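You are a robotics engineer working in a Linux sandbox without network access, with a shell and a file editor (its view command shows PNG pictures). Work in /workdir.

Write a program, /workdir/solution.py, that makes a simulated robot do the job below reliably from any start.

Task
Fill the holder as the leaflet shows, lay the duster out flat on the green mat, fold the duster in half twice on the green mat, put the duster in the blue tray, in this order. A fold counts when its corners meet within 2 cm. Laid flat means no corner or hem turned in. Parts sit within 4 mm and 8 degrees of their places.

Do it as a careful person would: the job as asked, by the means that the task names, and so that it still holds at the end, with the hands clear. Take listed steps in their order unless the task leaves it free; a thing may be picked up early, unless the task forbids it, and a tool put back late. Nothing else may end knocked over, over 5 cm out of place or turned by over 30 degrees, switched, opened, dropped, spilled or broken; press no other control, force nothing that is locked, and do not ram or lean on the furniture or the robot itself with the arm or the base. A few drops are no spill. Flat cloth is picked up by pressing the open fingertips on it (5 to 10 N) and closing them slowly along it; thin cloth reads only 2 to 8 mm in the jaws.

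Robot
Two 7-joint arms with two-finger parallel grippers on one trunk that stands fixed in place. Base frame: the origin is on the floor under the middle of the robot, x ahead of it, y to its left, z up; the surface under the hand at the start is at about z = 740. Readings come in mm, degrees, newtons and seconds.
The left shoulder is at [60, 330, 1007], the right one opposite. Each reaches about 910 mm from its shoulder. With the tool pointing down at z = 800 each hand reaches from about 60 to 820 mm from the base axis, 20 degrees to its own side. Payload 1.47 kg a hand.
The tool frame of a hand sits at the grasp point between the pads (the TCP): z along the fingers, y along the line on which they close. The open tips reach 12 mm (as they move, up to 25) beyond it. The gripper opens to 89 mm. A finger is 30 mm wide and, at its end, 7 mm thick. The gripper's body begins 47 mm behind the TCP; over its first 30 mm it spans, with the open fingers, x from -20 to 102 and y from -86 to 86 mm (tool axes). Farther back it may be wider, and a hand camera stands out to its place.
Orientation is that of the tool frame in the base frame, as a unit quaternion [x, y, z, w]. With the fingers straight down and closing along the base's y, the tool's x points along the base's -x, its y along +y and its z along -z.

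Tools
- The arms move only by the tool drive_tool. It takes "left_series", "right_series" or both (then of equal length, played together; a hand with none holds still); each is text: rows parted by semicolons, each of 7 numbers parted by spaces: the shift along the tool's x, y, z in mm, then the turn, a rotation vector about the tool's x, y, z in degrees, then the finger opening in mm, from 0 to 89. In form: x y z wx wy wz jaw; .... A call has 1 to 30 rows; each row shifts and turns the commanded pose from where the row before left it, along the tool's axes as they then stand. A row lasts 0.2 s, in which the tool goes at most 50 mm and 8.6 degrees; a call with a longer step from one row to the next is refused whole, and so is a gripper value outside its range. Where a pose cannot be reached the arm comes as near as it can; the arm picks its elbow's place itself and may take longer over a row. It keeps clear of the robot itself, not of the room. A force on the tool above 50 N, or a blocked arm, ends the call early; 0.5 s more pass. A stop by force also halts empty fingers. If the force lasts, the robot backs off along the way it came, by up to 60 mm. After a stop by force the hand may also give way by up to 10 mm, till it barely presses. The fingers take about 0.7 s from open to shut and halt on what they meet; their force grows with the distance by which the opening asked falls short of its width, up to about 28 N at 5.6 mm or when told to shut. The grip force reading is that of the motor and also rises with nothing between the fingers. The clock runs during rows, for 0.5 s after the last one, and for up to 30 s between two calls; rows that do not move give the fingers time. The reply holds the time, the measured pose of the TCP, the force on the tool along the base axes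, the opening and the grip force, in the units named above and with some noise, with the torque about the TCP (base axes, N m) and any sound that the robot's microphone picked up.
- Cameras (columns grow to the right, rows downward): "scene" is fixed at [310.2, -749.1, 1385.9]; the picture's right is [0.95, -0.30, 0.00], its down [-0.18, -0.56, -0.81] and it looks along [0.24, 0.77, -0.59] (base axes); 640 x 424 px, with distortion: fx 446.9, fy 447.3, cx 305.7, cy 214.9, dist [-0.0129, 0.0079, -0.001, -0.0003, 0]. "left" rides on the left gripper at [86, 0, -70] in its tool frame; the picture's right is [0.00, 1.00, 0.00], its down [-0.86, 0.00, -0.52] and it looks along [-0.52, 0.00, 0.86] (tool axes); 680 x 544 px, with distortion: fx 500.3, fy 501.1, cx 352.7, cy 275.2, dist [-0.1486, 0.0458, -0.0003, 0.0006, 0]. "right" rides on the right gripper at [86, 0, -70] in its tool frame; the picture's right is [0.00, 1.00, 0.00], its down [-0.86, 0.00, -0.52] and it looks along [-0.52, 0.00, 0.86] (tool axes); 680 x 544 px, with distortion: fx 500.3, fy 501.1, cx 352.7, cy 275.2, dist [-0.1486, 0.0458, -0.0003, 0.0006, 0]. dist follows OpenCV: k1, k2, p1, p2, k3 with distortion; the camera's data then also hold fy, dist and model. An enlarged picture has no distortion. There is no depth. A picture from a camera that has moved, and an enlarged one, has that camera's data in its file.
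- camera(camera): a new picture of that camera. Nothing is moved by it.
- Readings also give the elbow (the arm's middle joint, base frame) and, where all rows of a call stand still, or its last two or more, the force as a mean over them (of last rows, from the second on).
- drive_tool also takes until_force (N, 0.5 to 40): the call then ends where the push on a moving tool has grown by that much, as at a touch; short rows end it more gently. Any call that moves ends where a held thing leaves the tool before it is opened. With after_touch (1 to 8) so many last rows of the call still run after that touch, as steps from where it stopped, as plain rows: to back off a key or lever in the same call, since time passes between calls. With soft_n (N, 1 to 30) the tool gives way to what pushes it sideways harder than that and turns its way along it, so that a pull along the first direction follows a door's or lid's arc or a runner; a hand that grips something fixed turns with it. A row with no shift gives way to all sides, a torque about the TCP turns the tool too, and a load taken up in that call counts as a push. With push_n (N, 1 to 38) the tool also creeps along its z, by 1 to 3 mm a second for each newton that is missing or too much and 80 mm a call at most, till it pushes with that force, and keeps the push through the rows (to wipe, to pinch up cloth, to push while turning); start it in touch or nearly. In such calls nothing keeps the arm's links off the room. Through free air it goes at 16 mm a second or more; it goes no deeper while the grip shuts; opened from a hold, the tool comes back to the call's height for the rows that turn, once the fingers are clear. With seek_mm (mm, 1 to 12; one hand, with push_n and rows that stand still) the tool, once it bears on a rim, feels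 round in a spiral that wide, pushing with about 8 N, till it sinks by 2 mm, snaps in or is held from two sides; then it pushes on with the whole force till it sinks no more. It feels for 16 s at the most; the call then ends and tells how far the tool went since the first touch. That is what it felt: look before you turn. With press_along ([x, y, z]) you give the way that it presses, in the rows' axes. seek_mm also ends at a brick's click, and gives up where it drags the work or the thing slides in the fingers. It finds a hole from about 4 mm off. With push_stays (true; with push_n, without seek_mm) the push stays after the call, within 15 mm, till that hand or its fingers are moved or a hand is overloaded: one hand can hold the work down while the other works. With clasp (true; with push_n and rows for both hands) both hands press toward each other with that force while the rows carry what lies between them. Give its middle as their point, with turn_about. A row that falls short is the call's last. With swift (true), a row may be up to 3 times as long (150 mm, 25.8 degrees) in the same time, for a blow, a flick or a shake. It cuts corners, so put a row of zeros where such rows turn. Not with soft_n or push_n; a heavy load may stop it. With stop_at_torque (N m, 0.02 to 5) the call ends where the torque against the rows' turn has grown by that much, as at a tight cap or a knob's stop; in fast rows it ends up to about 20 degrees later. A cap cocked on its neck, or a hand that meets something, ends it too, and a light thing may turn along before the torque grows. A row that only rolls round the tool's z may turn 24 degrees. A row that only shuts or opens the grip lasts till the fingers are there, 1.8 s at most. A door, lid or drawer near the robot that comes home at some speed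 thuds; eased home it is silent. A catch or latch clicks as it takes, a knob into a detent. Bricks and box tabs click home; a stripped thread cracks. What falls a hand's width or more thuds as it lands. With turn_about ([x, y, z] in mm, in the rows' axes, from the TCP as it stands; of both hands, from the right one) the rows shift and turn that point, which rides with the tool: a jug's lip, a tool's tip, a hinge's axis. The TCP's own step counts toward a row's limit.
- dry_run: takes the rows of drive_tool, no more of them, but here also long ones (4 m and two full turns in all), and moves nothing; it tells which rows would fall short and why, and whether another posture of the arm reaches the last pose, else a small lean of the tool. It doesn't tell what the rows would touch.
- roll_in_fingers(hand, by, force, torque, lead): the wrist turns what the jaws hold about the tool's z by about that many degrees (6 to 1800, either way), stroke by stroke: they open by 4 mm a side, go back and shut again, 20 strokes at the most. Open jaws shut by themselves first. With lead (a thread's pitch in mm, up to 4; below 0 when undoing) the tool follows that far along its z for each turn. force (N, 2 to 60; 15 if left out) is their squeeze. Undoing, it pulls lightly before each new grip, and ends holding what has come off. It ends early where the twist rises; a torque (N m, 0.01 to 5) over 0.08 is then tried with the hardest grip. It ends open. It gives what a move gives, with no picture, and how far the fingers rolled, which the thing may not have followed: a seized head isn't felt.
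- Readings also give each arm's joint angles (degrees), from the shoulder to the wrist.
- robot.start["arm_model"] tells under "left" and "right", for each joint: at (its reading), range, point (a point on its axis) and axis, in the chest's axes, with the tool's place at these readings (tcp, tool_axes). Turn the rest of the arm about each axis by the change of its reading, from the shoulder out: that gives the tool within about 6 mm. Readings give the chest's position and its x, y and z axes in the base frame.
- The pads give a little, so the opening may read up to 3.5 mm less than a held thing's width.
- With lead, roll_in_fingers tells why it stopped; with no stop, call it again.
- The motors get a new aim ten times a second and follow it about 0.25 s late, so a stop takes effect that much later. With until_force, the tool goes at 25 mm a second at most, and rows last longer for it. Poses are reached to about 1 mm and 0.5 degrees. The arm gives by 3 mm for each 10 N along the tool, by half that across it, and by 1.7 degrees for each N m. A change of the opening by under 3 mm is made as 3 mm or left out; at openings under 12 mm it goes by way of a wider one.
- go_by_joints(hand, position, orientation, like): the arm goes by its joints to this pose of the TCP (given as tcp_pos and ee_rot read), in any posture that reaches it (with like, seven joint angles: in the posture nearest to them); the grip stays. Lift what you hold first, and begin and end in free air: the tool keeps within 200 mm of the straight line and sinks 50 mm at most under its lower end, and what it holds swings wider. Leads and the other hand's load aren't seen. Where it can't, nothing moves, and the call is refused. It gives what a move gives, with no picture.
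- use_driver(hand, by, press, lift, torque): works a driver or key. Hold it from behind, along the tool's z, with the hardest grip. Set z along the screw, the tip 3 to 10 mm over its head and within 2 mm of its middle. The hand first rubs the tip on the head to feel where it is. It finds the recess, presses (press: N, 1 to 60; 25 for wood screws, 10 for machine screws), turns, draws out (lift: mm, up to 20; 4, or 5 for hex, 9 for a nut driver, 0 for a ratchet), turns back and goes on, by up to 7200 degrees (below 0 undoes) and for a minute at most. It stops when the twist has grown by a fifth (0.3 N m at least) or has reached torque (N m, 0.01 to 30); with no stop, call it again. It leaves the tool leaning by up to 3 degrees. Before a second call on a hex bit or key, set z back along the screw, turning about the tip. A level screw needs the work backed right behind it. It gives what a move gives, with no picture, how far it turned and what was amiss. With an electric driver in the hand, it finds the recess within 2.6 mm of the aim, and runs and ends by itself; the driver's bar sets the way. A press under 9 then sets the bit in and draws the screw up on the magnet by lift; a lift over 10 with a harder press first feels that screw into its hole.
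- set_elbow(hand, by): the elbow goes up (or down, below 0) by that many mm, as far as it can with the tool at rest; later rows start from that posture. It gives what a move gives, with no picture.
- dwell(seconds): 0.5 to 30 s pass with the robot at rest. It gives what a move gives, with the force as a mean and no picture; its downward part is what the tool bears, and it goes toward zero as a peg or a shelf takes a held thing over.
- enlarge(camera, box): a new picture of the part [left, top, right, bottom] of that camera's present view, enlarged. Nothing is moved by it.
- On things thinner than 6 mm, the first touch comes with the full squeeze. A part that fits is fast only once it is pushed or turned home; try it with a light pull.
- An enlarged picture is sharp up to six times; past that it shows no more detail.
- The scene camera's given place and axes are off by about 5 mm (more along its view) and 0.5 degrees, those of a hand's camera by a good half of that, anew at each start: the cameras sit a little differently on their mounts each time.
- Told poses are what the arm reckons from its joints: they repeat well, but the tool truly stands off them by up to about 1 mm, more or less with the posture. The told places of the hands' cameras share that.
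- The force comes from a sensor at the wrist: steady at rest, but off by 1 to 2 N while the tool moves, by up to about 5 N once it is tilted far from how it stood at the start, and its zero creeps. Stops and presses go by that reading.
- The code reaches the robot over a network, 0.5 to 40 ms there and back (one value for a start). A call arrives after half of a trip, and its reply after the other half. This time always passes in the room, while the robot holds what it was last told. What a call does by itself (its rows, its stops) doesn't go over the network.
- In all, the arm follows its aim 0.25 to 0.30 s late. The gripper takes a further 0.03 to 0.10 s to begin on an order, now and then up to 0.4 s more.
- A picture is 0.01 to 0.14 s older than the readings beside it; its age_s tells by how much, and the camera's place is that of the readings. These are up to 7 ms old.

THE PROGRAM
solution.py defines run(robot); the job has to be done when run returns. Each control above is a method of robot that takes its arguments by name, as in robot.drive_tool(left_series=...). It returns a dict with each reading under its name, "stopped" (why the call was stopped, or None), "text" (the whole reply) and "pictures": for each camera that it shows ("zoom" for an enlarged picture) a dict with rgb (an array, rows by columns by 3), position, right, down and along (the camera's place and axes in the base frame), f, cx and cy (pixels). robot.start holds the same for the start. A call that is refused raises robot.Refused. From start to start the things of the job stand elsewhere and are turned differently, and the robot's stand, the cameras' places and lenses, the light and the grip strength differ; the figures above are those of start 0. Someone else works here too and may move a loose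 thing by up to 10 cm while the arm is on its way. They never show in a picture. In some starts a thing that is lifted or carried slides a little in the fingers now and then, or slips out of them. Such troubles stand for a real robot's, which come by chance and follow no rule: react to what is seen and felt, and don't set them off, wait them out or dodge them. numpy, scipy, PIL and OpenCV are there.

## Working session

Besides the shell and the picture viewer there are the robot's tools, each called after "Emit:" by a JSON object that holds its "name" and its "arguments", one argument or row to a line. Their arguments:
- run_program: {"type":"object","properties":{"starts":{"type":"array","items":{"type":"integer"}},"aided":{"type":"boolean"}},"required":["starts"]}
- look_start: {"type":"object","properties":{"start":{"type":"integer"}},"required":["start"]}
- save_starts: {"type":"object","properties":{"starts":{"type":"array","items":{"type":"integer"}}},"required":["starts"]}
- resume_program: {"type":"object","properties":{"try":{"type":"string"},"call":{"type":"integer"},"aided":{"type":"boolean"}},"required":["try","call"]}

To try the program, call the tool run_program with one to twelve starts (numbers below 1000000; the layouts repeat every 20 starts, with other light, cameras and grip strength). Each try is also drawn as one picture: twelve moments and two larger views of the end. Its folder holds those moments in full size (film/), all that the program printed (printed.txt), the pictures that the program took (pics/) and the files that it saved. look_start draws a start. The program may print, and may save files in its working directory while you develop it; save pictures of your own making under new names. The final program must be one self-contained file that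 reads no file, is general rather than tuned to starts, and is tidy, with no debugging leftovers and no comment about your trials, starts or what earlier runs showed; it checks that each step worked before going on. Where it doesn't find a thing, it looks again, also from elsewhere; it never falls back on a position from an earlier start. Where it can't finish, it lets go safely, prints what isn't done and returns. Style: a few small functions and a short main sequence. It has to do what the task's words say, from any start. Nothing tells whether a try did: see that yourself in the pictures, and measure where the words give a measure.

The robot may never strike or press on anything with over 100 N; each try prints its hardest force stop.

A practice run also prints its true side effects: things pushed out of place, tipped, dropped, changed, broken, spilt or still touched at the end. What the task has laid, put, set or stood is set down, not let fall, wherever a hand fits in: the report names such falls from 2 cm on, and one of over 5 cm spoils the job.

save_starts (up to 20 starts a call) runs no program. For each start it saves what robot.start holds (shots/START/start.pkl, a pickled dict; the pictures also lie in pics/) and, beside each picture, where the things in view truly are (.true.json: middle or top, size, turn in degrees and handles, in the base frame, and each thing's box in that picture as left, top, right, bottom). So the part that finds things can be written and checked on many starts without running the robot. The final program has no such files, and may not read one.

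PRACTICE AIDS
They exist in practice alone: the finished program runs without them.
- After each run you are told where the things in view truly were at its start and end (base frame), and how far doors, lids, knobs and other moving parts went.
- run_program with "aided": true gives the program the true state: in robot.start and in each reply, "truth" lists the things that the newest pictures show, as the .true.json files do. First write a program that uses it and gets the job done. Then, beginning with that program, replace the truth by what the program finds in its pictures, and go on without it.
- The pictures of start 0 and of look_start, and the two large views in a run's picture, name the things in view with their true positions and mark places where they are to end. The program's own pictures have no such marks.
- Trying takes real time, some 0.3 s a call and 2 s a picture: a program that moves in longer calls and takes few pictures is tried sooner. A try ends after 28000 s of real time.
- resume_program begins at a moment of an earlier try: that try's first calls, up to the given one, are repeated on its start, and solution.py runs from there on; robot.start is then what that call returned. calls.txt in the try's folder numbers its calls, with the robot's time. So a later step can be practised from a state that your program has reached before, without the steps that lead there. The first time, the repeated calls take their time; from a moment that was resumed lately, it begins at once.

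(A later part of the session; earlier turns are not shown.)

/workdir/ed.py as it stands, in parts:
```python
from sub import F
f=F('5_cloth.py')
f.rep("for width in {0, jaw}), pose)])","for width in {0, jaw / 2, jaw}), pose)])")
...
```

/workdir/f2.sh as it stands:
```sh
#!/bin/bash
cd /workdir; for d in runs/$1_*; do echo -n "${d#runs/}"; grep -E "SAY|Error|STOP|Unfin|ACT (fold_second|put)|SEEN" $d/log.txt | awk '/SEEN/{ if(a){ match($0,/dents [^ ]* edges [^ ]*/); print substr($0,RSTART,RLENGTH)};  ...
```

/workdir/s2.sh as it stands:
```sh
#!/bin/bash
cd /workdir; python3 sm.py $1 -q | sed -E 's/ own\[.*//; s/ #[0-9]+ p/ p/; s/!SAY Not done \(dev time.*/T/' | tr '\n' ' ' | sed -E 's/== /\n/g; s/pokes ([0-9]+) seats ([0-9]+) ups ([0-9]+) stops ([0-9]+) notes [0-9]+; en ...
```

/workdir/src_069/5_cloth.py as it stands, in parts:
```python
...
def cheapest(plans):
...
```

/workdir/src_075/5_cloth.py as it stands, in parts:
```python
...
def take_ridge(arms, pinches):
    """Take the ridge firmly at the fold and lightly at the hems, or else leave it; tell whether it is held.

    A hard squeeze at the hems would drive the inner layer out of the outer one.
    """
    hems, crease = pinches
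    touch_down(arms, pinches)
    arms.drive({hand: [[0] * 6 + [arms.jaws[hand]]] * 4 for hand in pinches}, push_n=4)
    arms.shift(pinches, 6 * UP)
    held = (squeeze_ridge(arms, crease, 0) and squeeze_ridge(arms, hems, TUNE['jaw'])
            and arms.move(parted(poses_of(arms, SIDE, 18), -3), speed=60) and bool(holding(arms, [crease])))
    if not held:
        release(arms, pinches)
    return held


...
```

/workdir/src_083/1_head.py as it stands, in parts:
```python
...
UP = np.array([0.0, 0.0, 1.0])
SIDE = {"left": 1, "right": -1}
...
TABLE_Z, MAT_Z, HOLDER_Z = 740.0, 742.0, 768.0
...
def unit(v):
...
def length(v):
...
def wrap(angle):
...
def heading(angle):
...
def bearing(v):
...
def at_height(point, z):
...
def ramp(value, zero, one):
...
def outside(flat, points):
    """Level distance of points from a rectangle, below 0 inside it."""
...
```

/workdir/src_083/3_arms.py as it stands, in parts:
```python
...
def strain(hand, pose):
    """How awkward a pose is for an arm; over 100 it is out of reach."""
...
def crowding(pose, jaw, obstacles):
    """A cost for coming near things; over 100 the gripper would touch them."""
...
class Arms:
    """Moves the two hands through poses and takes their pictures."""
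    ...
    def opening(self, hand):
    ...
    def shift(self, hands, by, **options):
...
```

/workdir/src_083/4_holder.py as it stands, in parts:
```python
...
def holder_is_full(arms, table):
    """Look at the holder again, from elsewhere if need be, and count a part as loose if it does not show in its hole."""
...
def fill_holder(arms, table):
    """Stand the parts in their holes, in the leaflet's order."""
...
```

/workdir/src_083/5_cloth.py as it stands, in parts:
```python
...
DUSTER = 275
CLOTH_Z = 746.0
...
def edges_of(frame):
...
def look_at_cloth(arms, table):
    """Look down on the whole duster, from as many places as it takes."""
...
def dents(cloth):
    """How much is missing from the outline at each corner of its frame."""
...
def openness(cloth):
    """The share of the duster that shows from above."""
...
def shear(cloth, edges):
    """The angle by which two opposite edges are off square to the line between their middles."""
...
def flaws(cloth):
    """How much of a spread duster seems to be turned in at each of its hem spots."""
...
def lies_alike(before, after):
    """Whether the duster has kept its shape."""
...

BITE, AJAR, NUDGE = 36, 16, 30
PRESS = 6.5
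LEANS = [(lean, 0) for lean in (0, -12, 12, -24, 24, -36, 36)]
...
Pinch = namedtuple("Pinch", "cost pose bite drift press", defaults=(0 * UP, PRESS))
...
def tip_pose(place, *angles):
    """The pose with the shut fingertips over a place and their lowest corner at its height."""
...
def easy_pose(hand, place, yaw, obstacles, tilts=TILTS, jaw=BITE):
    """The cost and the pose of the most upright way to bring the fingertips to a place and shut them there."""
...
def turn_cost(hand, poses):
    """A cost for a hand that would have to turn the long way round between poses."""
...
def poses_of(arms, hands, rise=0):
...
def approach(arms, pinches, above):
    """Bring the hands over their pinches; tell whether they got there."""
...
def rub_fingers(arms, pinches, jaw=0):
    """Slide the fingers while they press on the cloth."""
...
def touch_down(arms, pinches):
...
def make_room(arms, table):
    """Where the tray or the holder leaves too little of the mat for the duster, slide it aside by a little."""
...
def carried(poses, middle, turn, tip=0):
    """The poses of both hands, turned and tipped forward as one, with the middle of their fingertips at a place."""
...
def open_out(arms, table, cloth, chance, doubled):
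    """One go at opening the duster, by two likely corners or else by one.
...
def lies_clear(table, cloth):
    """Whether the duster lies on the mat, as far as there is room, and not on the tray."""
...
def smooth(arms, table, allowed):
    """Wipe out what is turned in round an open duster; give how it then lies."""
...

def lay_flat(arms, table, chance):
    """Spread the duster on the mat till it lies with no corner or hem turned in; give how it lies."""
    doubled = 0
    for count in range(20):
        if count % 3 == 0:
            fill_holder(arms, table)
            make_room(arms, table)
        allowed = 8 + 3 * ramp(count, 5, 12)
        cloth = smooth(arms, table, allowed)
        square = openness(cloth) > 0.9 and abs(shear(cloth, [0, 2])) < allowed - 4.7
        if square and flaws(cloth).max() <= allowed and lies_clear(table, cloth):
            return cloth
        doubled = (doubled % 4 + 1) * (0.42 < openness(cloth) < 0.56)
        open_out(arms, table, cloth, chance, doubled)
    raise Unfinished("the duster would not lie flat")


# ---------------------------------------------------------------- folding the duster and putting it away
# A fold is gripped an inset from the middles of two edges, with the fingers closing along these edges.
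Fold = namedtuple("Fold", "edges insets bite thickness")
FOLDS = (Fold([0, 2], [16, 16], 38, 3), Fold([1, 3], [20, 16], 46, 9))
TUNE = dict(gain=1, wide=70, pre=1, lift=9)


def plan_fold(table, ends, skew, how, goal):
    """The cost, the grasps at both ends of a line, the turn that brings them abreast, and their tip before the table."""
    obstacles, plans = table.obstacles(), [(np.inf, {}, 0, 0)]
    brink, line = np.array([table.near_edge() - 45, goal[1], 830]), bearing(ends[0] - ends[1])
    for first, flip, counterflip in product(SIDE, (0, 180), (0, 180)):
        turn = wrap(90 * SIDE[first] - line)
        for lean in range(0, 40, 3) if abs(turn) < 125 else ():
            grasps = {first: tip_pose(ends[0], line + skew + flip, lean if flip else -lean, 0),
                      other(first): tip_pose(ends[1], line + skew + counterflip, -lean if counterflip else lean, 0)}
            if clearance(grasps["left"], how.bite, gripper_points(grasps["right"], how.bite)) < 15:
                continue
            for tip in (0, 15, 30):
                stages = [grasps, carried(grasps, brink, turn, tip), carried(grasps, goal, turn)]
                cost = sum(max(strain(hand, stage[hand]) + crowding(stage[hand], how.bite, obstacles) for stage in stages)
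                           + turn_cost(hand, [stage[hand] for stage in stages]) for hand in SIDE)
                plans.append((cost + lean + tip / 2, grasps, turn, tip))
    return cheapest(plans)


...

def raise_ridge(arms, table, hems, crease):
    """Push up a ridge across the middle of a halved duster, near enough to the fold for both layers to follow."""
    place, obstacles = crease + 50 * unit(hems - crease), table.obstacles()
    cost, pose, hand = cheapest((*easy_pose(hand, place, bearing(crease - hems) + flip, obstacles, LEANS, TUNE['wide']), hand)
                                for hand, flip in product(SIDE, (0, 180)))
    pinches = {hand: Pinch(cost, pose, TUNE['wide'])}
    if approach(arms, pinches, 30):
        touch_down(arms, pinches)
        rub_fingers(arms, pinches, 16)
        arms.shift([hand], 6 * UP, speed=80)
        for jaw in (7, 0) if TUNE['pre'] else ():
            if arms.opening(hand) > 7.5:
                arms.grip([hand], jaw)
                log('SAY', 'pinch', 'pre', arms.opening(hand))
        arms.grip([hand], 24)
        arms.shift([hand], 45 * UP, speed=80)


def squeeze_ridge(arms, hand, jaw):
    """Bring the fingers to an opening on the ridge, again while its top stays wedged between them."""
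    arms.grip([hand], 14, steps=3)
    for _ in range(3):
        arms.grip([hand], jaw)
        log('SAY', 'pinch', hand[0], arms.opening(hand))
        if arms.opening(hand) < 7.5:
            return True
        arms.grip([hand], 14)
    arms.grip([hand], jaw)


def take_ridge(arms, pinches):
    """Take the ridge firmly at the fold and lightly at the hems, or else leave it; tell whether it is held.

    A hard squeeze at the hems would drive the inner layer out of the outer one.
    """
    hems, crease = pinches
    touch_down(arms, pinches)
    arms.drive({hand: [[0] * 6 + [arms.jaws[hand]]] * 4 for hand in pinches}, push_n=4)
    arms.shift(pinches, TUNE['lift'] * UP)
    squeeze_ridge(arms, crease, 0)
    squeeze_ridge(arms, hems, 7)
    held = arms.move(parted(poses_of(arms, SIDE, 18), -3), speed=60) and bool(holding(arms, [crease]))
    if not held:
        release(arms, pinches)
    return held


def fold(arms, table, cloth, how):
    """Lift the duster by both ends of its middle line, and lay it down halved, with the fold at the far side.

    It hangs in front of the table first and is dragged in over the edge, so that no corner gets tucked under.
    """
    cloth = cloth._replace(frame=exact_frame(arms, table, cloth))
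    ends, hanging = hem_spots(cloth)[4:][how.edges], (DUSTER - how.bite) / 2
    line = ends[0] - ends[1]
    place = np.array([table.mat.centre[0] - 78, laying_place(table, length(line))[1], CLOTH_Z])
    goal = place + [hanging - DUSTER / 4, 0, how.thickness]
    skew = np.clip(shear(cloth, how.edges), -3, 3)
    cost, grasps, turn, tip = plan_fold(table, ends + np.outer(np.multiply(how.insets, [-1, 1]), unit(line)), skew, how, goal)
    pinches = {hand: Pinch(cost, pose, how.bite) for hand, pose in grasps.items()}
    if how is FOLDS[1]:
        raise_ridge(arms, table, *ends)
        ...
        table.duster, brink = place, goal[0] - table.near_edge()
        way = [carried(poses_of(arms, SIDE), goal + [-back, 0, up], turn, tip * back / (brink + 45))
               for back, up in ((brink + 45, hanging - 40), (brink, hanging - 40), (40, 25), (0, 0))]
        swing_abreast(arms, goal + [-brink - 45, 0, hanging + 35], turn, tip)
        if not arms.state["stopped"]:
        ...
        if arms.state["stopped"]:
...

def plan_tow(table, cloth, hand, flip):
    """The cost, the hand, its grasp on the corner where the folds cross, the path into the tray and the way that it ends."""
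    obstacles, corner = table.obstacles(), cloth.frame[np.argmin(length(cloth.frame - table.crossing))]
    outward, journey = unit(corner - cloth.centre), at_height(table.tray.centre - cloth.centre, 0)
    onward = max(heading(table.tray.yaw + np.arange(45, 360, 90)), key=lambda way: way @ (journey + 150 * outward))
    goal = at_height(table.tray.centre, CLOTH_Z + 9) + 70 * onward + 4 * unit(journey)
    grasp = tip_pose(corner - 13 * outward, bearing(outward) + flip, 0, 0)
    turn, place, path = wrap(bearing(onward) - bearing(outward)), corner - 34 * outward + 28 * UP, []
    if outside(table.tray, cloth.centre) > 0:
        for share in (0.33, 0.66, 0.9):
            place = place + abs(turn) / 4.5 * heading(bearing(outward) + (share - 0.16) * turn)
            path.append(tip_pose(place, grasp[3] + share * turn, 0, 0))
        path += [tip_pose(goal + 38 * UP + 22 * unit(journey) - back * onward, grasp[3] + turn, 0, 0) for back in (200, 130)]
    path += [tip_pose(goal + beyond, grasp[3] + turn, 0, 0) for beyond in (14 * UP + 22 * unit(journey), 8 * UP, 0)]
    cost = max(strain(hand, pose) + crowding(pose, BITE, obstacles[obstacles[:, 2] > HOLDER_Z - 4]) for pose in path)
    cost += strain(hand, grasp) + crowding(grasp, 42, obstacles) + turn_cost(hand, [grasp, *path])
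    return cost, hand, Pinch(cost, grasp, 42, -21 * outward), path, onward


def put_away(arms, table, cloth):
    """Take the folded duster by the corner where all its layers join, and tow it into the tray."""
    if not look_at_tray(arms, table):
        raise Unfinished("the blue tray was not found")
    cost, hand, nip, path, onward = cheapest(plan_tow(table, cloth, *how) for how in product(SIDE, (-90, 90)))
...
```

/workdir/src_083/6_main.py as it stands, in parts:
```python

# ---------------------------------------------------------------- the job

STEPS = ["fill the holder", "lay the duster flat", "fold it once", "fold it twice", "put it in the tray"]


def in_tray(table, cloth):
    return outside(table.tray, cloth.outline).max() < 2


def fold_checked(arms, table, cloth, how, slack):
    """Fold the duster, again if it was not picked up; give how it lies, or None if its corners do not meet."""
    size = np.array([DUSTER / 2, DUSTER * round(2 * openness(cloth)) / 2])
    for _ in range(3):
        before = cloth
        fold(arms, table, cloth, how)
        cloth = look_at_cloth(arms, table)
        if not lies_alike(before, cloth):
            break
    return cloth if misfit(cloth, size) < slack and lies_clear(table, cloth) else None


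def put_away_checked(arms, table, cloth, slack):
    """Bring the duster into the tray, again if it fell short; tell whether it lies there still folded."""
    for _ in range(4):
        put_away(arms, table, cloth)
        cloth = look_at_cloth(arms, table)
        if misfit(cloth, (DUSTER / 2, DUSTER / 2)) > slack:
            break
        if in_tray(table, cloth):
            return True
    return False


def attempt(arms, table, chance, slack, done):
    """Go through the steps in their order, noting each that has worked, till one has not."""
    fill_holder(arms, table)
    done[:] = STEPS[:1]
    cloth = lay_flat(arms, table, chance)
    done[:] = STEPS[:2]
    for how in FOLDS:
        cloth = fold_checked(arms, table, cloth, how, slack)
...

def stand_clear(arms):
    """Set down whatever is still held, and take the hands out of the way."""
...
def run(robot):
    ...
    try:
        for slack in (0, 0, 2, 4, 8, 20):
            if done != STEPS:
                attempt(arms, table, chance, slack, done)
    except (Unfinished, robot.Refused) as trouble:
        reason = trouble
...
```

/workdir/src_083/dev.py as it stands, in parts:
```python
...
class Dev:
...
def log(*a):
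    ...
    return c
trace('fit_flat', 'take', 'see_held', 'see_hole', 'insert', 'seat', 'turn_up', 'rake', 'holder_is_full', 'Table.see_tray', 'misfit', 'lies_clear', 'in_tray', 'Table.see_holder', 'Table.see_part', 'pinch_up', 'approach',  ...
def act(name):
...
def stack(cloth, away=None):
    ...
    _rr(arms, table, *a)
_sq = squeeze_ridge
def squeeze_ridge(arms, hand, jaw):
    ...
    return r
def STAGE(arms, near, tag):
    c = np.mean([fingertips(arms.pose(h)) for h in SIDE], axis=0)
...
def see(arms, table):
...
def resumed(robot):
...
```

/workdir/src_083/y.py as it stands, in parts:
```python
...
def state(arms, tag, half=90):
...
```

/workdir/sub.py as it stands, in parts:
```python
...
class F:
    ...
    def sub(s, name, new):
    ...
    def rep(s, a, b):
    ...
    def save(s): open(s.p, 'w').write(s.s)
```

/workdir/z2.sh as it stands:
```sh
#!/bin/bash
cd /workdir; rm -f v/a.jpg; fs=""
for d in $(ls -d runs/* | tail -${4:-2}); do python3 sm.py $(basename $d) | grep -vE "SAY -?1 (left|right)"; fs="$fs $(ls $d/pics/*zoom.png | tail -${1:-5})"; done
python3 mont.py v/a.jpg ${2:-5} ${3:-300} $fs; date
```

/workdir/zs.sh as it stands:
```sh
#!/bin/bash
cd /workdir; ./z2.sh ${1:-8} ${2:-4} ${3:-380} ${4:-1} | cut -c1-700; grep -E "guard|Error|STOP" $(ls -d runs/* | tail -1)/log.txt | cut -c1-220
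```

```bash
cd /workdir; cat > e1.py <<'E'
from sub import F
f=F('5_cloth.py')
f.rep('''Fold = namedtuple("Fold", "edges insets bite thickness")
FOLDS = (Fold([0, 2], [16, 16], 38, 3), Fold([1, 3], [20, 16], 46, 9))
TUNE = dict(gain=1, wide=70, pre=1, lift=9)
''','''# Its outline has to fit by a margin for the corners that lie hidden under the others.
Fold = namedtuple("Fold", "edges insets bite thickness size margin")
FOLDS = (Fold([0, 2], [16, 16], 38, 3, (DUSTER / 2, DUSTER), 0), Fold([1, 3], [20, 16], 46, 9, (DUSTER / 2, DUSTER / 2), 2.5))
''')
f.sub('misfit','''
def misfit(cloth, size, corners=slice(None)):
    """By how much the outline is farther from a full rectangle of a size than corners that meet would leave it."""
    over = np.sort(length(edges_of(cloth.frame))) - np.repeat(size, 2)
    missing = 100 * (0.86 - cloth.area / np.prod(size))
    return max(over.max() - 12, -over.min() - 14, dents(cloth)[corners].max() - 12.5, missing)
''')
f.rep('''                stages = [grasps, carried(grasps, brink, turn, tip), carried(grasps, goal, turn)]
''','''                stages = [grasps] + [carried(grasps, place, turn, by) for place, by in ((brink, tip), (goal, tip), (goal, 0))]
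''')
f.rep("plans.append((cost + lean + tip / 2, grasps, turn, tip))","plans.append((cost + lean + 0.7 * (30 - tip), grasps, turn, tip))")
f.rep("the turn that brings them abreast, and their tip before the table.","the turn that brings them abreast, and their tip as they drag.")
f.sub('raise_ridge','''
def raise_ridge(arms, table, hems, crease):
    """Push up a ridge across the middle of a halved duster, near enough to the fold for both layers to follow."""
    place, obstacles, bite = crease + 50 * unit(hems - crease), table.obstacles(), 70
    cost, pose, hand = cheapest((*easy_pose(hand, place, bearing(crease - hems) + flip, obstacles, LEANS, bite), hand)
                                for hand, flip in product(SIDE, (0, 180)))
    pinches = {hand: Pinch(cost, pose, bite)}
    if cost < 120 and approach(arms, pinches, 30):
        touch_down(arms, pinches)
        rub_fingers(arms, pinches, 16)
        arms.shift([hand], 6 * UP, speed=80)
        arms.grip([hand], LIGHT)
        if arms.opening(hand) > LIGHT + 0.3:
            arms.grip([hand], 0)
        arms.grip([hand], 24)
        arms.shift([hand], 45 * UP, speed=80)
''')
f.sub('squeeze_ridge','')
f.rep("BITE, AJAR, NUDGE = 36, 16, 30","BITE, AJAR, LIGHT, NUDGE = 36, 16, 7, 30")
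f.rep('''    arms.shift(pinches, TUNE['lift'] * UP)
    squeeze_ridge(arms, crease, 0)
    squeeze_ridge(arms, hems, 7)
''','''    arms.shift(pinches, 6 * UP)
    for hand, jaw in ((crease, 0), (hems, LIGHT)):
        arms.grip([hand], 14, steps=3)
        arms.grip([hand], jaw)
''')
f.rep('''        way = [carried(poses_of(arms, SIDE), goal + [-back, 0, up], turn, tip * back / (brink + 45))
               for back, up in ((brink + 45, hanging - 40), (brink, hanging - 40), (40, 25), (0, 0))]
''','''        way = [carried(poses_of(arms, SIDE), goal + [-back, 0, up], turn, tip * (up > 0))
               for back, up in ((brink + 45, hanging - 40), (brink, hanging - 40), (40, 25), (-3, 2), (0, 0))]
''')
f.rep('''    It hangs in front of the table first and is dragged in over the edge, so that no corner gets tucked under.
''','''    It hangs in front of the table first and is dragged in over the edge, so that no corner gets tucked under.
    The hands lean forward as they drag, since a sharp bend would draw the lower layers farther than the upper ones.
''')
f.rep("goal = at_height(table.tray.centre, CLOTH_Z + 9) + 70 * onward + 4 * unit(journey)","goal = table.tray.centre + 3 * UP + 64 * onward + 19 * unit(journey)")
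f.rep("goal + 38 * UP + 22 * unit(journey) - back * onward","goal + 30 * UP - back * onward")
f.rep("    path += [tip_pose(goal + beyond, grasp[3] + turn, 0, 0) for beyond in (14 * UP + 22 * unit(journey), 8 * UP, 0)]\n","    path += [tip_pose(goal + up * UP, grasp[3] + turn, 0, 0) for up in (5, 0)]\n")
f.sub('lay_flat','''
def lay_flat(arms, table, chance):
    """Spread the duster on the mat till it lies with no corner or hem turned in; give how it lies, or None."""
    doubled = 0
    for count in range(15):
        if count % 3 == 0:
            fill_holder(arms, table)
            make_room(arms, table)
        allowed = 8 + 3 * ramp(count, 5, 12)
        cloth = smooth(arms, table, allowed)
        square = openness(cloth) > 0.9 and abs(shear(cloth, [0, 2])) < allowed - 4.7
        if square and flaws(cloth).max() <= allowed and lies_clear(table, cloth):
            return cloth
        doubled = (doubled % 4 + 1) * (0.42 < openness(cloth) < 0.56)
        open_out(arms, table, cloth, chance, doubled)
    return None
''')
g=F('6_main.py')
g.s='''

# ---------------------------------------------------------------- the job

STEPS = ["fill the holder", "lay the duster flat", "fold it once", "fold it twice", "put it in the tray"]
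PATIENCE = 2400  # seconds on the robot's clock, after which the duster is not begun again


def slack(arms):
    """The margin for doubt about a fold is given up bit by bit as the time for doing it again runs out."""
    return 6 * ramp(arms.state["clock"] / PATIENCE, 0.5, 1)


def fold_checked(arms, table, cloth, how):
    """Fold the duster, again if it was not picked up; give how it lies, or None if its corners do not meet."""
    for _ in range(3):
        before = cloth
        fold(arms, table, cloth, how)
        cloth = look_at_cloth(arms, table)
        if not lies_alike(before, cloth):
            break
    return cloth if misfit(cloth, how.size) + how.margin < slack(arms) and lies_clear(table, cloth) else None


def put_away_checked(arms, table, cloth):
    """Bring the duster into the tray, again if it fell short; tell whether it lies there still folded."""
    for overhang in (2, 6, 8, 10):
        put_away(arms, table, cloth)
        cloth = look_at_cloth(arms, table)
        loose = np.argmax(length(cloth.frame - table.crossing))
        if misfit(cloth, FOLDS[1].size, [loose]) > slack(arms):
            break
        if outside(table.tray, cloth.outline).max() < overhang:
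            return True
    return False


def attempt(arms, table, chance, done):
    """Go through the steps in their order, noting each that has worked, till one has not."""
    fill_holder(arms, table)
    done[:] = STEPS[:1]
    cloth = lay_flat(arms, table, chance)
    for how in FOLDS:
        if cloth:
            done.append(STEPS[len(done)])
            cloth = fold_checked(arms, table, cloth, how)
    if cloth:
        done.append(STEPS[len(done)])
        if put_away_checked(arms, table, cloth):
            done[:] = STEPS if holder_is_full(arms, table) else []


'''+g.s[g.s.index('def stand_clear'):]
g.save()
g.rep('''        for slack in (0, 0, 2, 4, 8, 20):
            if done != STEPS:
                attempt(arms, table, chance, slack, done)
''','''        while done != STEPS and arms.state["clock"] < PATIENCE:
            attempt(arms, table, chance, done)
''')
d=F('dev.py')
a=d.s.index('_sq = squeeze_ridge'); b=d.s.index('def STAGE')
d.s=d.s[:a]+'''_grip = Arms.grip
def grip(self, hands, jaw, *a, **k):
    r = _grip(self, hands, jaw, *a, **k)
    if jaw in (0, LIGHT) and len(hands) == 1 and self.pose(list(hands)[0])[2] < 790 and self.opening(list(hands)[0]) < 13:
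        log('SAY', 'pinch', 'j%d' % jaw, self.opening(list(hands)[0]))
    return r
Arms.grip = grip
'''+d.s[b:]; d.save()
d.rep("'in_tray', ","")
E
python3 e1.py; cat > src/p.py <<'E'
def run(robot):
    try:
        arms, table = resumed(robot); Dev.inner = np.array([1, 0, 0, 1], bool)
        cloth = see(arms, table)
        if RESUME == 1: cloth = fold_checked(arms, table, cloth, FOLDS[0])
        fold(arms, table, cloth, FOLDS[1]); cloth = see(arms, table); stack(cloth)
        if TOW:
            put_away(arms, table, cloth); cloth = see(arms, table); log('SAY', 'pinch in', int(outside(table.tray, cloth.outline).max()), (cloth.centre - table.tray.centre)[:2].astype(int)); stack(cloth)
    except Exception:
        import traceback; log(traceback.format_exc()[-500:])
    log('DONE')
RESUME, TOW = 1, True
E
./build.sh p; sed -n '/^def fill_holder/,$p' src/4_holder.py; sed -n '/^def holder_is_full/,/^def /p' src/4_holder.py
```

```text
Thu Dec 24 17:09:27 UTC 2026
def fill_holder(arms, table):
    """Stand the parts in their holes, in the leaflet's order."""
    misses = 0
    while len(table.seated) < len(PARTS) or not holder_is_full(arms, table):
        part = next(part for part in PARTS if part not in table.seated)
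        if not table.stance(part) or misses % 3 == 2:
            survey(arms, table)
        (seat if table.stance(part).axis[2] > 0.9 else turn_up)(arms, table, part)
        misses = 0 if part in table.seated else misses + 1
        table.goes += 1
        if table.goes > 40:
            raise Unfinished(f"the {part.name} would not go into its hole")


def holder_is_full(arms, table):
    """Look at the holder again, from elsewhere if need be, and count a part as loose if it does not show in its hole."""
    unseen = table.seated
    for back, height, apart in ((110, 420, 140), (200, 400, 140), (20, 480, 230)):
        pictures = arms.look_with_both(table.holder.centre - [back, 0, 0], height, apart)
        table.see_holder(pictures)
        unseen = {part for part in unseen
                  if find_part(pictures, part, grid(table.stance(part).foot, 6, 3).reshape(-1, 3), UPRIGHT)[1] < 0.25}
        if unseen:
            table.see_heap(pictures)
            unseen = {part for part in unseen if length(table.heap - table.hole(part)).min(initial=99) > 20}
        if not unseen:
            break
    table.seated -= unseen
    return len(table.seated) == len(PARTS)


def fill_holder(arms, table):
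```

Emit:
{"name": "resume_program", "arguments": {
  "try": "083_start183",
  "call": 183,
  "aided": true
}}

```text
start 183: the program ran to its end; ended at 491 s after 71 calls; force stops 0; side effects: none; picture: runs/084_start183/film.png
truly, at the start (base frame, mm): wooden holder middle [716.0, -7.0, 753.0], turned -84.0 degrees; spray bottle middle [468.0, 69.0, 799.0], turned -14.0 degrees; glue stick middle [553.0, -24.0, 786.0], turned -6.0 degrees; grease pot middle [505.0, -101.0, 766.0], turned -39.0 degrees; oil bottle middle [363.0, 134.0, 790.0], turned -144.0 degrees; nozzle tube middle [641.0, 97.0, 774.0], turned -147.0 degrees; duster middle [498.0, 218.0, 758.0], its own corners [[581.0, 281.0, 741.0], [567.0, 190.0, 757.0], [416.0, 181.0, 742.0], [417.0, 275.0, 745.0]], 25% lying open; green mat top [497.0, -48.0, 742.0], turned -90.0 degrees; blue tray top [574.0, -269.0, 745.0], turned -175.0 degrees; blue tray middle [574.0, -269.0, 752.0], turned -175.0 degrees
truly, at the end (base frame, mm): wooden holder middle [716.0, -8.0, 753.0], turned -84.0 degrees; spray bottle middle [706.0, 83.0, 806.0], turned 32.0 degrees; glue stick middle [711.0, 39.0, 793.0], turned -36.0 degrees; grease pot middle [716.0, -11.0, 773.0], turned -59.0 degrees; oil bottle middle [724.0, -64.0, 798.0], turned -154.0 degrees; nozzle tube middle [726.0, -104.0, 781.0], turned -87.0 degrees; duster middle [571.0, -287.0, 749.0], its own corners [[497.0, -232.0, 756.0], [496.0, -230.0, 754.0], [495.0, -238.0, 753.0], [505.0, -241.0, 767.0]], 26% lying open; green mat top [497.0, -48.0, 742.0], turned -90.0 degrees; blue tray top [574.0, -269.0, 745.0], turned -175.0 degrees; blue tray middle [574.0, -269.0, 752.0], turned -175.0 degrees
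```

```bash
cd /workdir; ./f2.sh 084; ./s2.sh 084; ./zs.sh 4 4 380 1
```

```text
084_start183k-0.1 k0.5 s [1,1] [3,6] 276 j7 6.10 j0 5.80 j7 6.40 d[4,2,6,5] e[140,141,145,139] u [-10,-1,-2,-11] v [-1,-4,-3,-8] z [4,5,7,17] gap 11/16 top 18 
  PUT d[2,4,5,7] e[138,143,138,143] in -1 [1,-19] u [-8,-1,-3,-13] v [1,-2,-2,-9] z [10,11,13,24] gap 14/19 top 25 

084_start183 H0,0,0,0 876s 97 p1 Pk-0.1 
  F1 50 p4 d[3,5,4,2] e[139,279,137,275] GAP[[6,-3,12],[1,1,3]] Pk0.5 Ps [1,1] [3,6] 276 Pj7 6.10 Pj0 5.80 Pj7 6.40 
  F2 26 p7 d[4,2,6,5] e[140,141,145,139]  STACK u [-10,-1,-2,-11] v [-1,-4,-3,-8] z [4,5,7,17] gap 11/16 top 18 
  PUT 25 p10 d[2,4,5,7] e[138,143,138,143]  Pin -1 [1,-19] STACK u [-8,-1,-3,-13] v [1,-2,-2,-9] z [10,11,13,24] gap 14/19 top 25 == 084_start183 pokes 0 seats 0 ups 0 stops 0 notes 0; end 876s
97 #4 p1 f[4,5,2,4,0,-2,-4,-2] own[[1,0,0 7,-4,10 0,-1,0 -7,2,14]]
Pk-0.1 (2.6 2.6) 246>fold_first 50 #22 p4 d[3,5,4,2] e[139,279,137,275] GAP[[6,-3,12],[1,1,3]]
Pk0.5 Ps [1,1] [3,6] 276 Pj7 6.10 Pj0 5.80 Pj7 6.40 (5.1 7.0) 96>fold_second 26 #52 p7 d[4,2,6,5] e[140,141,145,139] GAP 16 [[-8,4,1],[-7,3,3],[2,7,13]]
!SAY STACK u [-10,-1,-2,-11] v [-1,-4,-3,-8] z [4,5,7,17] gap 11/16 top 18
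(3.5)>put_away 25 #70 p10 d[2,4,5,7] e[138,143,138,143] GAP 19 [[1,8,1],[2,6,3],[10,-3,14]]
Pin -1 [1,-19] !SAY STACK u [-8,-1,-3,-13] v [1,-2,-2,-9] z [10,11,13,24] gap 14/19 top 25
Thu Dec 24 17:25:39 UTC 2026
```

View /workdir/v/a.jpg

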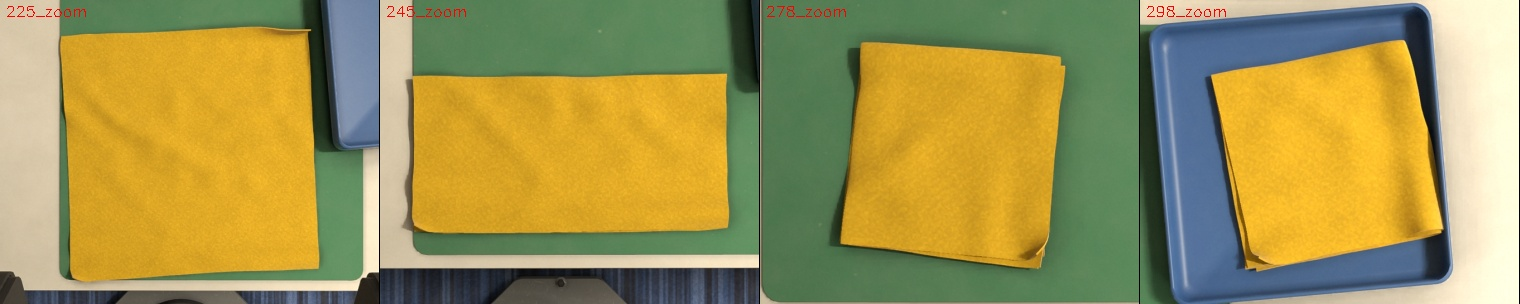

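```bash
cd /workdir; cat > e2.py <<'E'
from sub import F
f=F('5_cloth.py')
f.sub('plan_tow','''
def plan_tow(table, cloth, hand, flip):
    """The cost, the hand, its grasp on the corner where the folds cross, the path into the tray and the way that it ends.

    A towed duster swings out to the side of its thick fold, so the hand aims a little to the other side.
    """
    obstacles, corner = table.obstacles(), cloth.frame[np.argmin(length(cloth.frame - table.crossing))]
    outward, journey = unit(corner - cloth.centre), at_height(table.tray.centre - cloth.centre, 0)
    grasp, place = tip_pose(corner - 13 * outward, bearing(outward) + flip, 0, 0), corner - 34 * outward + 28 * UP
    onward, turn, goal, path = outward, 0, at_height(place + journey, table.tray.centre[2]), []
    if outside(table.tray, cloth.centre) > -30:
        onward = max(heading(table.tray.yaw + np.arange(45, 360, 90)), key=lambda way: way @ (journey + 150 * outward))
        goal = table.tray.centre + 66 * onward + 8 * unit(journey) + 11 * outward[1] * np.cross(UP, onward)
        turn = wrap(bearing(onward) - bearing(outward))
        for share in (0.33, 0.66, 0.9):
            place = place + abs(turn) / 4.5 * heading(bearing(outward) + (share - 0.16) * turn)
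            path.append(tip_pose(place, grasp[3] + share * turn, 0, 0))
        path += [tip_pose(goal + 33 * UP - back * onward, grasp[3] + turn, 0, 0) for back in (200, 130)]
    path += [tip_pose(goal + up * UP, grasp[3] + turn, 0, 0) for up in (8, 3)]
    cost = max(strain(hand, pose) + crowding(pose, BITE, obstacles[obstacles[:, 2] > HOLDER_Z - 4]) for pose in path)
    cost += strain(hand, grasp) + crowding(grasp, 42, obstacles) + turn_cost(hand, [grasp, *path])
    return cost, hand, Pinch(cost, grasp, 42, -21 * outward), path, onward
''')
E
python3 e2.py; tail -32 runs/084_start183/log.txt | grep -E "mv r|HELD" | cut -c1-120 | sed -n 3,10p; grep -B3 HELD runs/084_start183/log.txt | cut -c1-120 | head -9; cat src/2_vision.py
```

```text
 796 467.6 #58   mv r [495.4,46.6,769.6,-51.2,0.3,-0.4] F [0.2,0.1,1.0] w 41.90 q [38,35,3,102,-3,43,-86] until_force
 800 468.9 #59   mv r [496.0,47.0,768.8,-51.3,0.3,-0.4] F [-1.3,-0.8,6.6] w 42.90 q [38,36,3,102,-3,43,-86] push_n
 811 471.5 #60   mv r [481.8,34.6,769.4,-51.4,0.2,0.1] F [1.5,1.3,6.6] w 3.50 q [38,32,4,107,-3,40,-86] push_n
 818 473.2 #61   mv r [478.7,33.5,782.0,-51.4,0.2,0.1] F [0.2,0.1,-0.2] w 3.50 q [37,30,4,108,-3,42,-85]
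 838 478.0 #62   mv r [494.6,-131.1,812.2,-128.0,0.2,-0.2] F [0.1,0.1,-0.5] w 3.20 q [39,16,-14,126,6,40,-32]
 860 482.5 #63   mv r [633.3,-325.4,787.2,-130.3,0.2,-0.4] F [-0.1,0.1,0.0] w 3.50 q [17,34,-19,102,15,46,-59]
 860 482.5 #63 HELD (3.50)  
 866 483.9 #64   mv r [643.9,-335.0,787.3,-130.3,0.2,-0.4] F [0.1,-0.1,-0.5] w 32.30 q [16,36,-19,99,15,47,-60]
 593 371.7 #16   mv r [271.4,-136.2,924.0,-90.1,-0.1,-30.1] F [0.3,0.4,0.0] w 2.60 q [15,-12,15,136,17,83,-68]
 611 376.5 #17   mv l [468.5,109.7,774.2,89.8,0.0,-0.2] F [0.1,0.2,0.4] w 2.60 q [49,19,-21,130,12,33,-70]
 611 376.5 #17   mv r [470.6,-137.1,772.6,-90.1,-0.3,-0.2] F [0.4,0.1,0.4] w 2.60 q [17,17,8,132,-4,31,-62]
 611 376.5 #17 HELD (2.60 2.60) 246 
--
 747 442.4 #46   mv r [271.6,-70.9,924.2,-101.9,-20.5,-32.0] F [0.5,-0.3,-0.1] w 6.10 q [44,-15,-15,144,34,68,-71]
 767 447.5 #47   mv l [463.9,45.7,777.1,-89.6,24.1,0.2] F [0.5,0.5,0.2] w 5.10 q [35,19,-4,130,54,27,74]
 767 447.5 #47   mv r [464.1,-70.9,778.8,-89.0,-23.8,-0.2] F [-0.1,-0.5,2.4] w 7.00 q [42,18,-14,131,55,31,-110]
 767 447.5 #47 HELD (5.10 7.00) 96 
# ---------------------------------------------------------------- pictures

def white_of(rgb):
    """The colour of the white table, taken round the green mat where a picture shows that."""
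    red, green, blue = np.moveaxis(cv2.blur(rgb, (5, 5)).astype(float), -1, 0)
    pale = (green > 100) & (green < 250) & (red > 0.93 * green) & (blue > 0.68 * red) & (blue < 1.04 * red)
    mat = ndimage.minimum_filter((green > 1.15 * red) & (green > 1.1 * blue), 15)
    for chosen in (pale & ndimage.maximum_filter(mat, 121), pale):
        if chosen.sum() > 500:
            dim = chosen & (red <= max(248, np.quantile(red[chosen], 0.1)))
            shares = [np.median(red[dim] / green[dim]), 1, np.quantile(blue[chosen] / green[chosen], 0.6)]
            return np.median(green[chosen]) * np.array(shares)
    return np.full(3, 170.0)


def balanced(rgb, white, burnt):
    """A picture divided by its white, with burnt-out channels made good from the others."""
    red, green, blue = np.moveaxis(rgb / white, -1, 0)
    green = green + burnt[..., 1] * np.maximum(blue - green, 0.7 * (green - blue))
    red = red + burnt[..., 0] * np.maximum(green + 0.25 * (green - blue) - red, 0)
    return cv2.GaussianBlur(np.dstack([red, green, blue]).astype(np.float32), (0, 0), 0.8)


def colour_maps(rgb, glare):
    """How well each pixel of a balanced picture matches each named colour, from 0 to 1."""
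    hue, sat, val = np.moveaxis(cv2.cvtColor(rgb, cv2.COLOR_RGB2HSV), -1, 0)

    def near(middle, spread):
        return ramp(np.abs(wrap(hue - middle)), spread + 10, spread)

    timber = near(45, 13) * ramp(sat, 0.1, 0.16) * ramp(sat, 0.42, 0.32) * val
    brightest = np.maximum(cv2.dilate(np.maximum(timber, glare * val), np.ones((31, 31))), 0.4)
    return {
        "white": ramp(sat, 0.32, 0.2) * ramp(val, 0.25, 0.45),
        "black": ramp(sat * val, 0.16, 0.07) * (0.3 * ramp(val, 1.1, 0.8) + 0.7 * ramp(val, 0.6, 0.3)),
        "cream": near(60, 30) * ramp(sat, 0.5, 0.38) * ramp(val, 0.15, 0.3),
        "red": near(0, 12) * ramp(sat, 0.15, 0.35),
        "yellow": near(46, 14) * ramp(sat, 0.33, 0.5),
        "green": near(135, 12) * ramp(sat, 0.38, 0.54),
        "mat": near(147, 18) * ramp(sat, 0.1, 0.22),
        "blue": near(216, 12) * ramp(sat, 0.1, 0.28) * ramp(val, 0.2, 0.45),
        "purple": near(259, 14) * ramp(sat, 0.2, 0.36),
        "wood": np.maximum(ramp(timber / brightest, 0.6, 0.9), 0.65 * glare),
    }


class Picture:
    """A hand camera's picture with its geometry, its colours and the part not hidden by the fingers."""

    def __init__(self, shot, white, pose, jaw):
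        self.eye = np.array(shot["position"])
        self.axes = np.array([shot["right"], shot["down"], shot["along"]])
        self.focal = np.array([shot["f"], shot.get("fy", shot["f"])])
        self.middle = np.array([shot["cx"], shot["cy"]])
        self.dist = np.array(shot.get("dist", np.zeros(5)), float)
        burnt = ramp(cv2.blur(shot["rgb"].astype(np.float32), (3, 3)), 248, 253)
        self.rgb = balanced(shot["rgb"], white, burnt)
        self.colours = colour_maps(self.rgb, burnt[..., 1])
        self.clear = np.ones(self.rgb.shape[:2], np.float32)
        for box in finger_boxes(jaw):
            corners = self.pixels(pose[:3] + box_points(box, 100) @ tool_axes(pose).T)
            hull = cv2.convexHull(corners.astype(np.int32))
            cv2.fillConvexPoly(self.clear, hull, 0)
            cv2.polylines(self.clear, [hull], True, 0, 24)

    def pixels(self, points):
        local = (points - self.eye) @ self.axes.T
        depth = np.maximum(local[..., 2], 1e-3)
        x, y = np.clip(local[..., 0] / depth, -2, 2), np.clip(local[..., 1] / depth, -2, 2)
        k1, k2, p1, p2, k3 = self.dist
        r2 = x * x + y * y
        gain = 1 + r2 * (k1 + r2 * (k2 + r2 * k3))
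        bent = [x * gain + 2 * p1 * x * y + p2 * (r2 + 2 * x * x), y * gain + 2 * p2 * x * y + p1 * (r2 + 2 * y * y)]
        return np.stack(bent, axis=-1) * self.focal + self.middle

    def on_level(self, point, z):
        """Where the line of sight through a point meets the height z."""
        return self.eye + (point - self.eye) * (z - self.eye[2]) / (point[2] - self.eye[2])


def sample(image, pixels):
    return ndimage.map_coordinates(image, [pixels[..., 1], pixels[..., 0]], order=1)


def colour_at(pictures, colour, points):
    """The mean match of a colour at points, and whether any picture shows them."""
    total, count = 0, 0
    for picture in pictures:
        pixels = picture.pixels(points)
        clear = sample(picture.clear, pixels)
        total, count = total + clear * sample(picture.colours[colour], pixels), count + clear
    return total / np.maximum(count, 1e-3), count > 0.5


def find_edges(picture, pixels, normals, colours, reach):
    """Along each outward normal, the offset at which its colour ends, and how clear that edge is."""
    offsets = np.arange(-reach - 3, reach + 3.1, 0.5)
    lines = pixels[:, None] + offsets[:, None] * normals[:, None]
    match = np.zeros(lines.shape[:2])
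    for colour in set(colours):
        match[colours == colour] = sample(picture.colours[colour], lines[colours == colour])
    tone = np.sqrt(np.stack([sample(picture.rgb[..., k], lines) for k in range(3)], axis=-1) + 0.02)
    clear = sample(picture.clear, lines)
    ends = np.clip(match[:, :-12] - match[:, 12:], 0, 0.5) * 2 * clear[:, :-12] * clear[:, 12:]
    strength, offsets = ends * length(tone[:, 8:-4] - tone[:, 4:-8]), offsets[6:-6]
    peak = offsets[np.argmax(strength * np.exp(-0.5 * (offsets / reach) ** 2), axis=1)]
    strength = strength * (np.abs(offsets - peak[:, None]) <= 1.5)
    weight = strength ** 3 + 1e-12
    return weight @ offsets / weight.sum(axis=1), ramp(strength.max(axis=1), 0.015, 0.06)


def fit_edges(pictures, outline, place, slack, reaches):
    """Fit a model's outline to colour edges; give its parameters and the share of edges that agree.

    outline(picture, parameters) gives model points, outward picture normals and inner colours;
    place(parameters, model points) gives base points; slack is each parameter's likely size.
    """
    parameters = np.zeros(len(slack))
    for reach in reaches:
        found = []
        for picture in pictures:
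            points, normals, colours = outline(picture, parameters)
            placed = place(parameters, points)
            pixels = picture.pixels(placed)
            span = np.ceil(max(2, reach * picture.focal[0] / length(placed - picture.eye).mean()))
            offsets, weights = find_edges(picture, pixels, normals, colours, span)
            found.append((picture, points, normals, pixels + offsets[:, None] * normals, weights))
        weights = np.concatenate([entry[-1] for entry in found])

        def misses(trial):
            return np.concatenate([((picture.pixels(place(trial, points)) - edges) * normals).sum(axis=1)
                                   for picture, points, normals, edges, _ in found])

        def residuals(trial):
            tolerance = max(0.7, span / 5)
            miss = misses(trial) / tolerance
            return np.r_[weights * tolerance * np.sign(miss) * np.sqrt(np.log1p(miss ** 2)), trial / slack]

        parameters = least_squares(residuals, parameters, x_scale=slack, max_nfev=15).x
    shown = sum(sample(picture.clear, edges).sum() for picture, _, _, edges, _ in found)
    return parameters, (weights * (np.abs(misses(parameters)) < 1.5)).sum() / max(shown, 40)


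# ---------------------------------------------------------------- finding the rigid things

def find_flat(pictures, colour, size, centre, half, yaws, holes=(), rim=np.inf):
    """The rectangle of a size, with a rim of a colour, that fits best round a centre, and its score from 0 to 1."""
    step = 3
    pad = int((np.hypot(*size) / 2 + 30) / step)
    points = grid(centre, half + pad * step, step)
    match, seen = colour_at(pictures, colour, points)
    evidence = ((2 * match - 1) * seen).astype(np.float32)
    patch = grid(np.zeros(3), pad * step, step)
    best = (None, -1)
    for yaw in yaws:
        gap = outside(Flat(np.zeros(3), yaw, size), patch)
        body, rest = (gap < 0) & (gap > -rim), (gap > 6) & (gap < 22)
        for along, radius in holes:
            hole = length(patch - along * heading(yaw)) < radius
            body, rest = body & ~hole, rest + 4 * hole
        kernel = (0.55 * body / body.sum() - 0.45 * rest / rest.sum()).astype(np.float32)
        score = cv2.filter2D(evidence, -1, kernel, borderType=cv2.BORDER_CONSTANT)[pad:-pad, pad:-pad]
        index = np.unravel_index(np.argmax(score), score.shape)
        if score[index] > best[1]:
            best = (Flat(points[pad:, pad:][index], yaw, size), score[index])
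    return best


def fit_flat(pictures, colour, flat, holes=(), lift=0.2, reaches=(8, 4, 2)):
    """Refine a rectangle on its edges; give it and the share of edges that agree."""
    corners = corners_of(Flat(np.zeros(3), 0, flat.size))
    points, outward = [], []
    for a, b in zip(corners, np.roll(corners, -1, axis=0)):
        points.append(np.linspace(a, b, int(length(b - a) / 3))[1:-1])
        outward.append(np.tile(unit(np.cross(b - a, UP)), (len(points[-1]), 1)))
    for along, radius in holes:
        outward.append(-ring(UP, 48))
        points.append([along, 0, 0] - radius * outward[-1])
    points, outward = np.vstack(points), np.vstack(outward)

    def place(change, model):
        turn = Rotation.from_euler("z", flat.yaw + change[3], degrees=True)
        return flat.centre + change[:3] + turn.apply(model)

    def outline(picture, change):
        normals = picture.pixels(place(change, points + outward)) - picture.pixels(place(change, points))
        return points, unit(normals), np.full(len(points), colour)

    change, share = fit_edges(pictures, outline, place, np.array([20, 20, lift, 10]), reaches)
    return Flat(flat.centre + change[:3], flat.yaw + change[3], flat.size), share


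def holes_of(parts):
    return [(part.hole, part.radius + HOLE_PLAY) for part in parts]


def part_scores(pictures, part, feet, axis):
    """How well the pictures show the part with its foot at each of these places, from 0 to 1."""
    around = ring(axis, 12)
    top = part.bands[-1]
    faces = [band + (False,) for band in part.bands] + [(top[1], top[1], top[3], 0, top[4], False)]
    low, high, _, _, colour = part.bands[part.key]
    faces.append((low, high, part.radius + 6, part.radius + 6, colour, True))
    hits, areas = {}, {}
    for low, high, wide, narrow, colour, beside in faces:
        points = np.vstack([axis * (low + t * (high - low)) + around * (wide + t * (narrow - wide))
                            for t in (0.3, 0.7)])
        normals = np.tile(around * (high - low) + axis * (wide - narrow), (2, 1)) * (wide + narrow) / 8
        for picture in pictures:
            placed = feet[:, None] + points
            pixels = picture.pixels(placed)
            area = (unit(picture.eye - placed) * normals).sum(axis=-1)
            match = sample(picture.colours[colour], pixels)
            if beside:
                area, match = 30.0 * (np.abs(area) < 0.2 * length(normals)), 1 - match
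            area = np.maximum(area, 0) * sample(picture.clear, pixels)
            hits[colour, beside] = hits.get((colour, beside), 0) + (area * match).sum(axis=1)
            areas[colour, beside] = areas.get((colour, beside), 0) + area.sum(axis=1)
    doubt = {key: 0.0 if key == (part.bands[part.key][4], False) else 0.6 for key in hits}
    shares = [(hits[key] + 30 * doubt[key]) / (areas[key] + 30) for key in hits]
    return np.prod(shares, axis=0) ** (1 / len(shares))


def fit_part(pictures, part, stance, lift, tilt, reaches=(4, 2, 1)):
    """Refine a stance on the outlines of the part's bands; give it and the share that agree."""
    around = ring(stance.axis, 48)
    pivot = stance.axis * part.grip_height

    def turn(change):
        return Rotation.from_rotvec(change[3:] @ around[[0, 12]], degrees=True)

    def place(change, model):
        return stance.foot + pivot + change[:3] + turn(change).apply(model - pivot)

    def outline(picture, change):
        level = (picture.eye - stance.foot) @ stance.axis
        points, normals, colours, nearer = [], [], [], []
        for low, high, wide, narrow, colour in sorted(part.bands, key=lambda band: abs(band[0] + band[1] - 2 * level)):
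            rims = np.vstack([stance.axis * low + around * wide, stance.axis * high + around * narrow])
            pixels = picture.pixels(place(change, rims)).astype(np.float32)
            hull = cv2.convexHull(pixels, returnPoints=False).ravel()
            for a, b in zip(hull, np.roll(hull, -1)):
                run = pixels[b] - pixels[a]
                count = 1 + int(length(run) / 6)
                for t in (np.arange(count) + 0.5) / count:
                    if all(cv2.pointPolygonTest(other, tuple(pixels[a] + t * run), True) < -2 for other in nearer):
                        points.append(rims[a] + t * (rims[b] - rims[a]))
                        normals.append([run[1], -run[0]])
                        colours.append(colour)
            nearer.append(pixels[hull])
        return np.array(points), unit(np.array(normals)), np.array(colours)

    change, share = fit_edges(pictures, outline, place, np.array([20, 20, lift, tilt, tilt]), reaches)
    return Stance(place(change, np.zeros(3)), turn(change).apply(stance.axis)), share


def find_part(pictures, part, spots, axes):
    """The stance that fits best with the part's middle over one of these spots, and its score."""
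    low, high, _, _, colour = part.bands[part.key]
    spreads = []
    for picture in pictures:
        match = picture.colours[colour] * picture.clear
        wider = int(3.5 * part.radius * picture.focal[0] / (picture.eye[2] - TABLE_Z - part.height))
        spreads.append(cv2.dilate(cv2.morphologyEx(match, cv2.MORPH_TOPHAT, np.ones((wider, wider))), np.ones((25, 25))))
    leads = []
    for axis in axes:
        feet = spots + UP * rest_height(part, axis) - axis * part.height / 2
        marked = [sample(spread, picture.pixels(feet + axis * (low + high) / 2))
                  for spread, picture in zip(spreads, pictures)]
        feet = feet[np.max(marked, axis=0) > 0.6]
        scores = part_scores(pictures, part, feet, axis) if len(feet) else np.zeros(1)
        for _ in range(3):
            if scores.max() > 0.35:
                leads.append((scores.max(), Stance(feet[np.argmax(scores)], axis)))
                scores[length(feet - leads[-1][1].foot) < 20] = 0
    best = (None, 0)
    for score, stance in sorted(leads, key=lambda lead: -lead[0])[:5]:
        tilt = 0.3 if abs(stance.axis[2]) > 0.7 else 5
        stances, shares = zip(*(fit_part([picture], part, stance, 0.2, tilt) for picture in pictures))
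        weights = np.square(shares) + 1e-6
        score *= np.sqrt(np.average(shares, weights=weights))
        if score > best[1]:
            foot, axis = np.average(stances, axis=0, weights=weights)
            best = (Stance(foot, unit(axis)), score)
    return best


def rest_height(part, axis):
    """How high the middle of a part is over the surface that it rests on."""
    return abs(axis[2]) * part.height / 2 + length(axis[:2]) * part.radius
```

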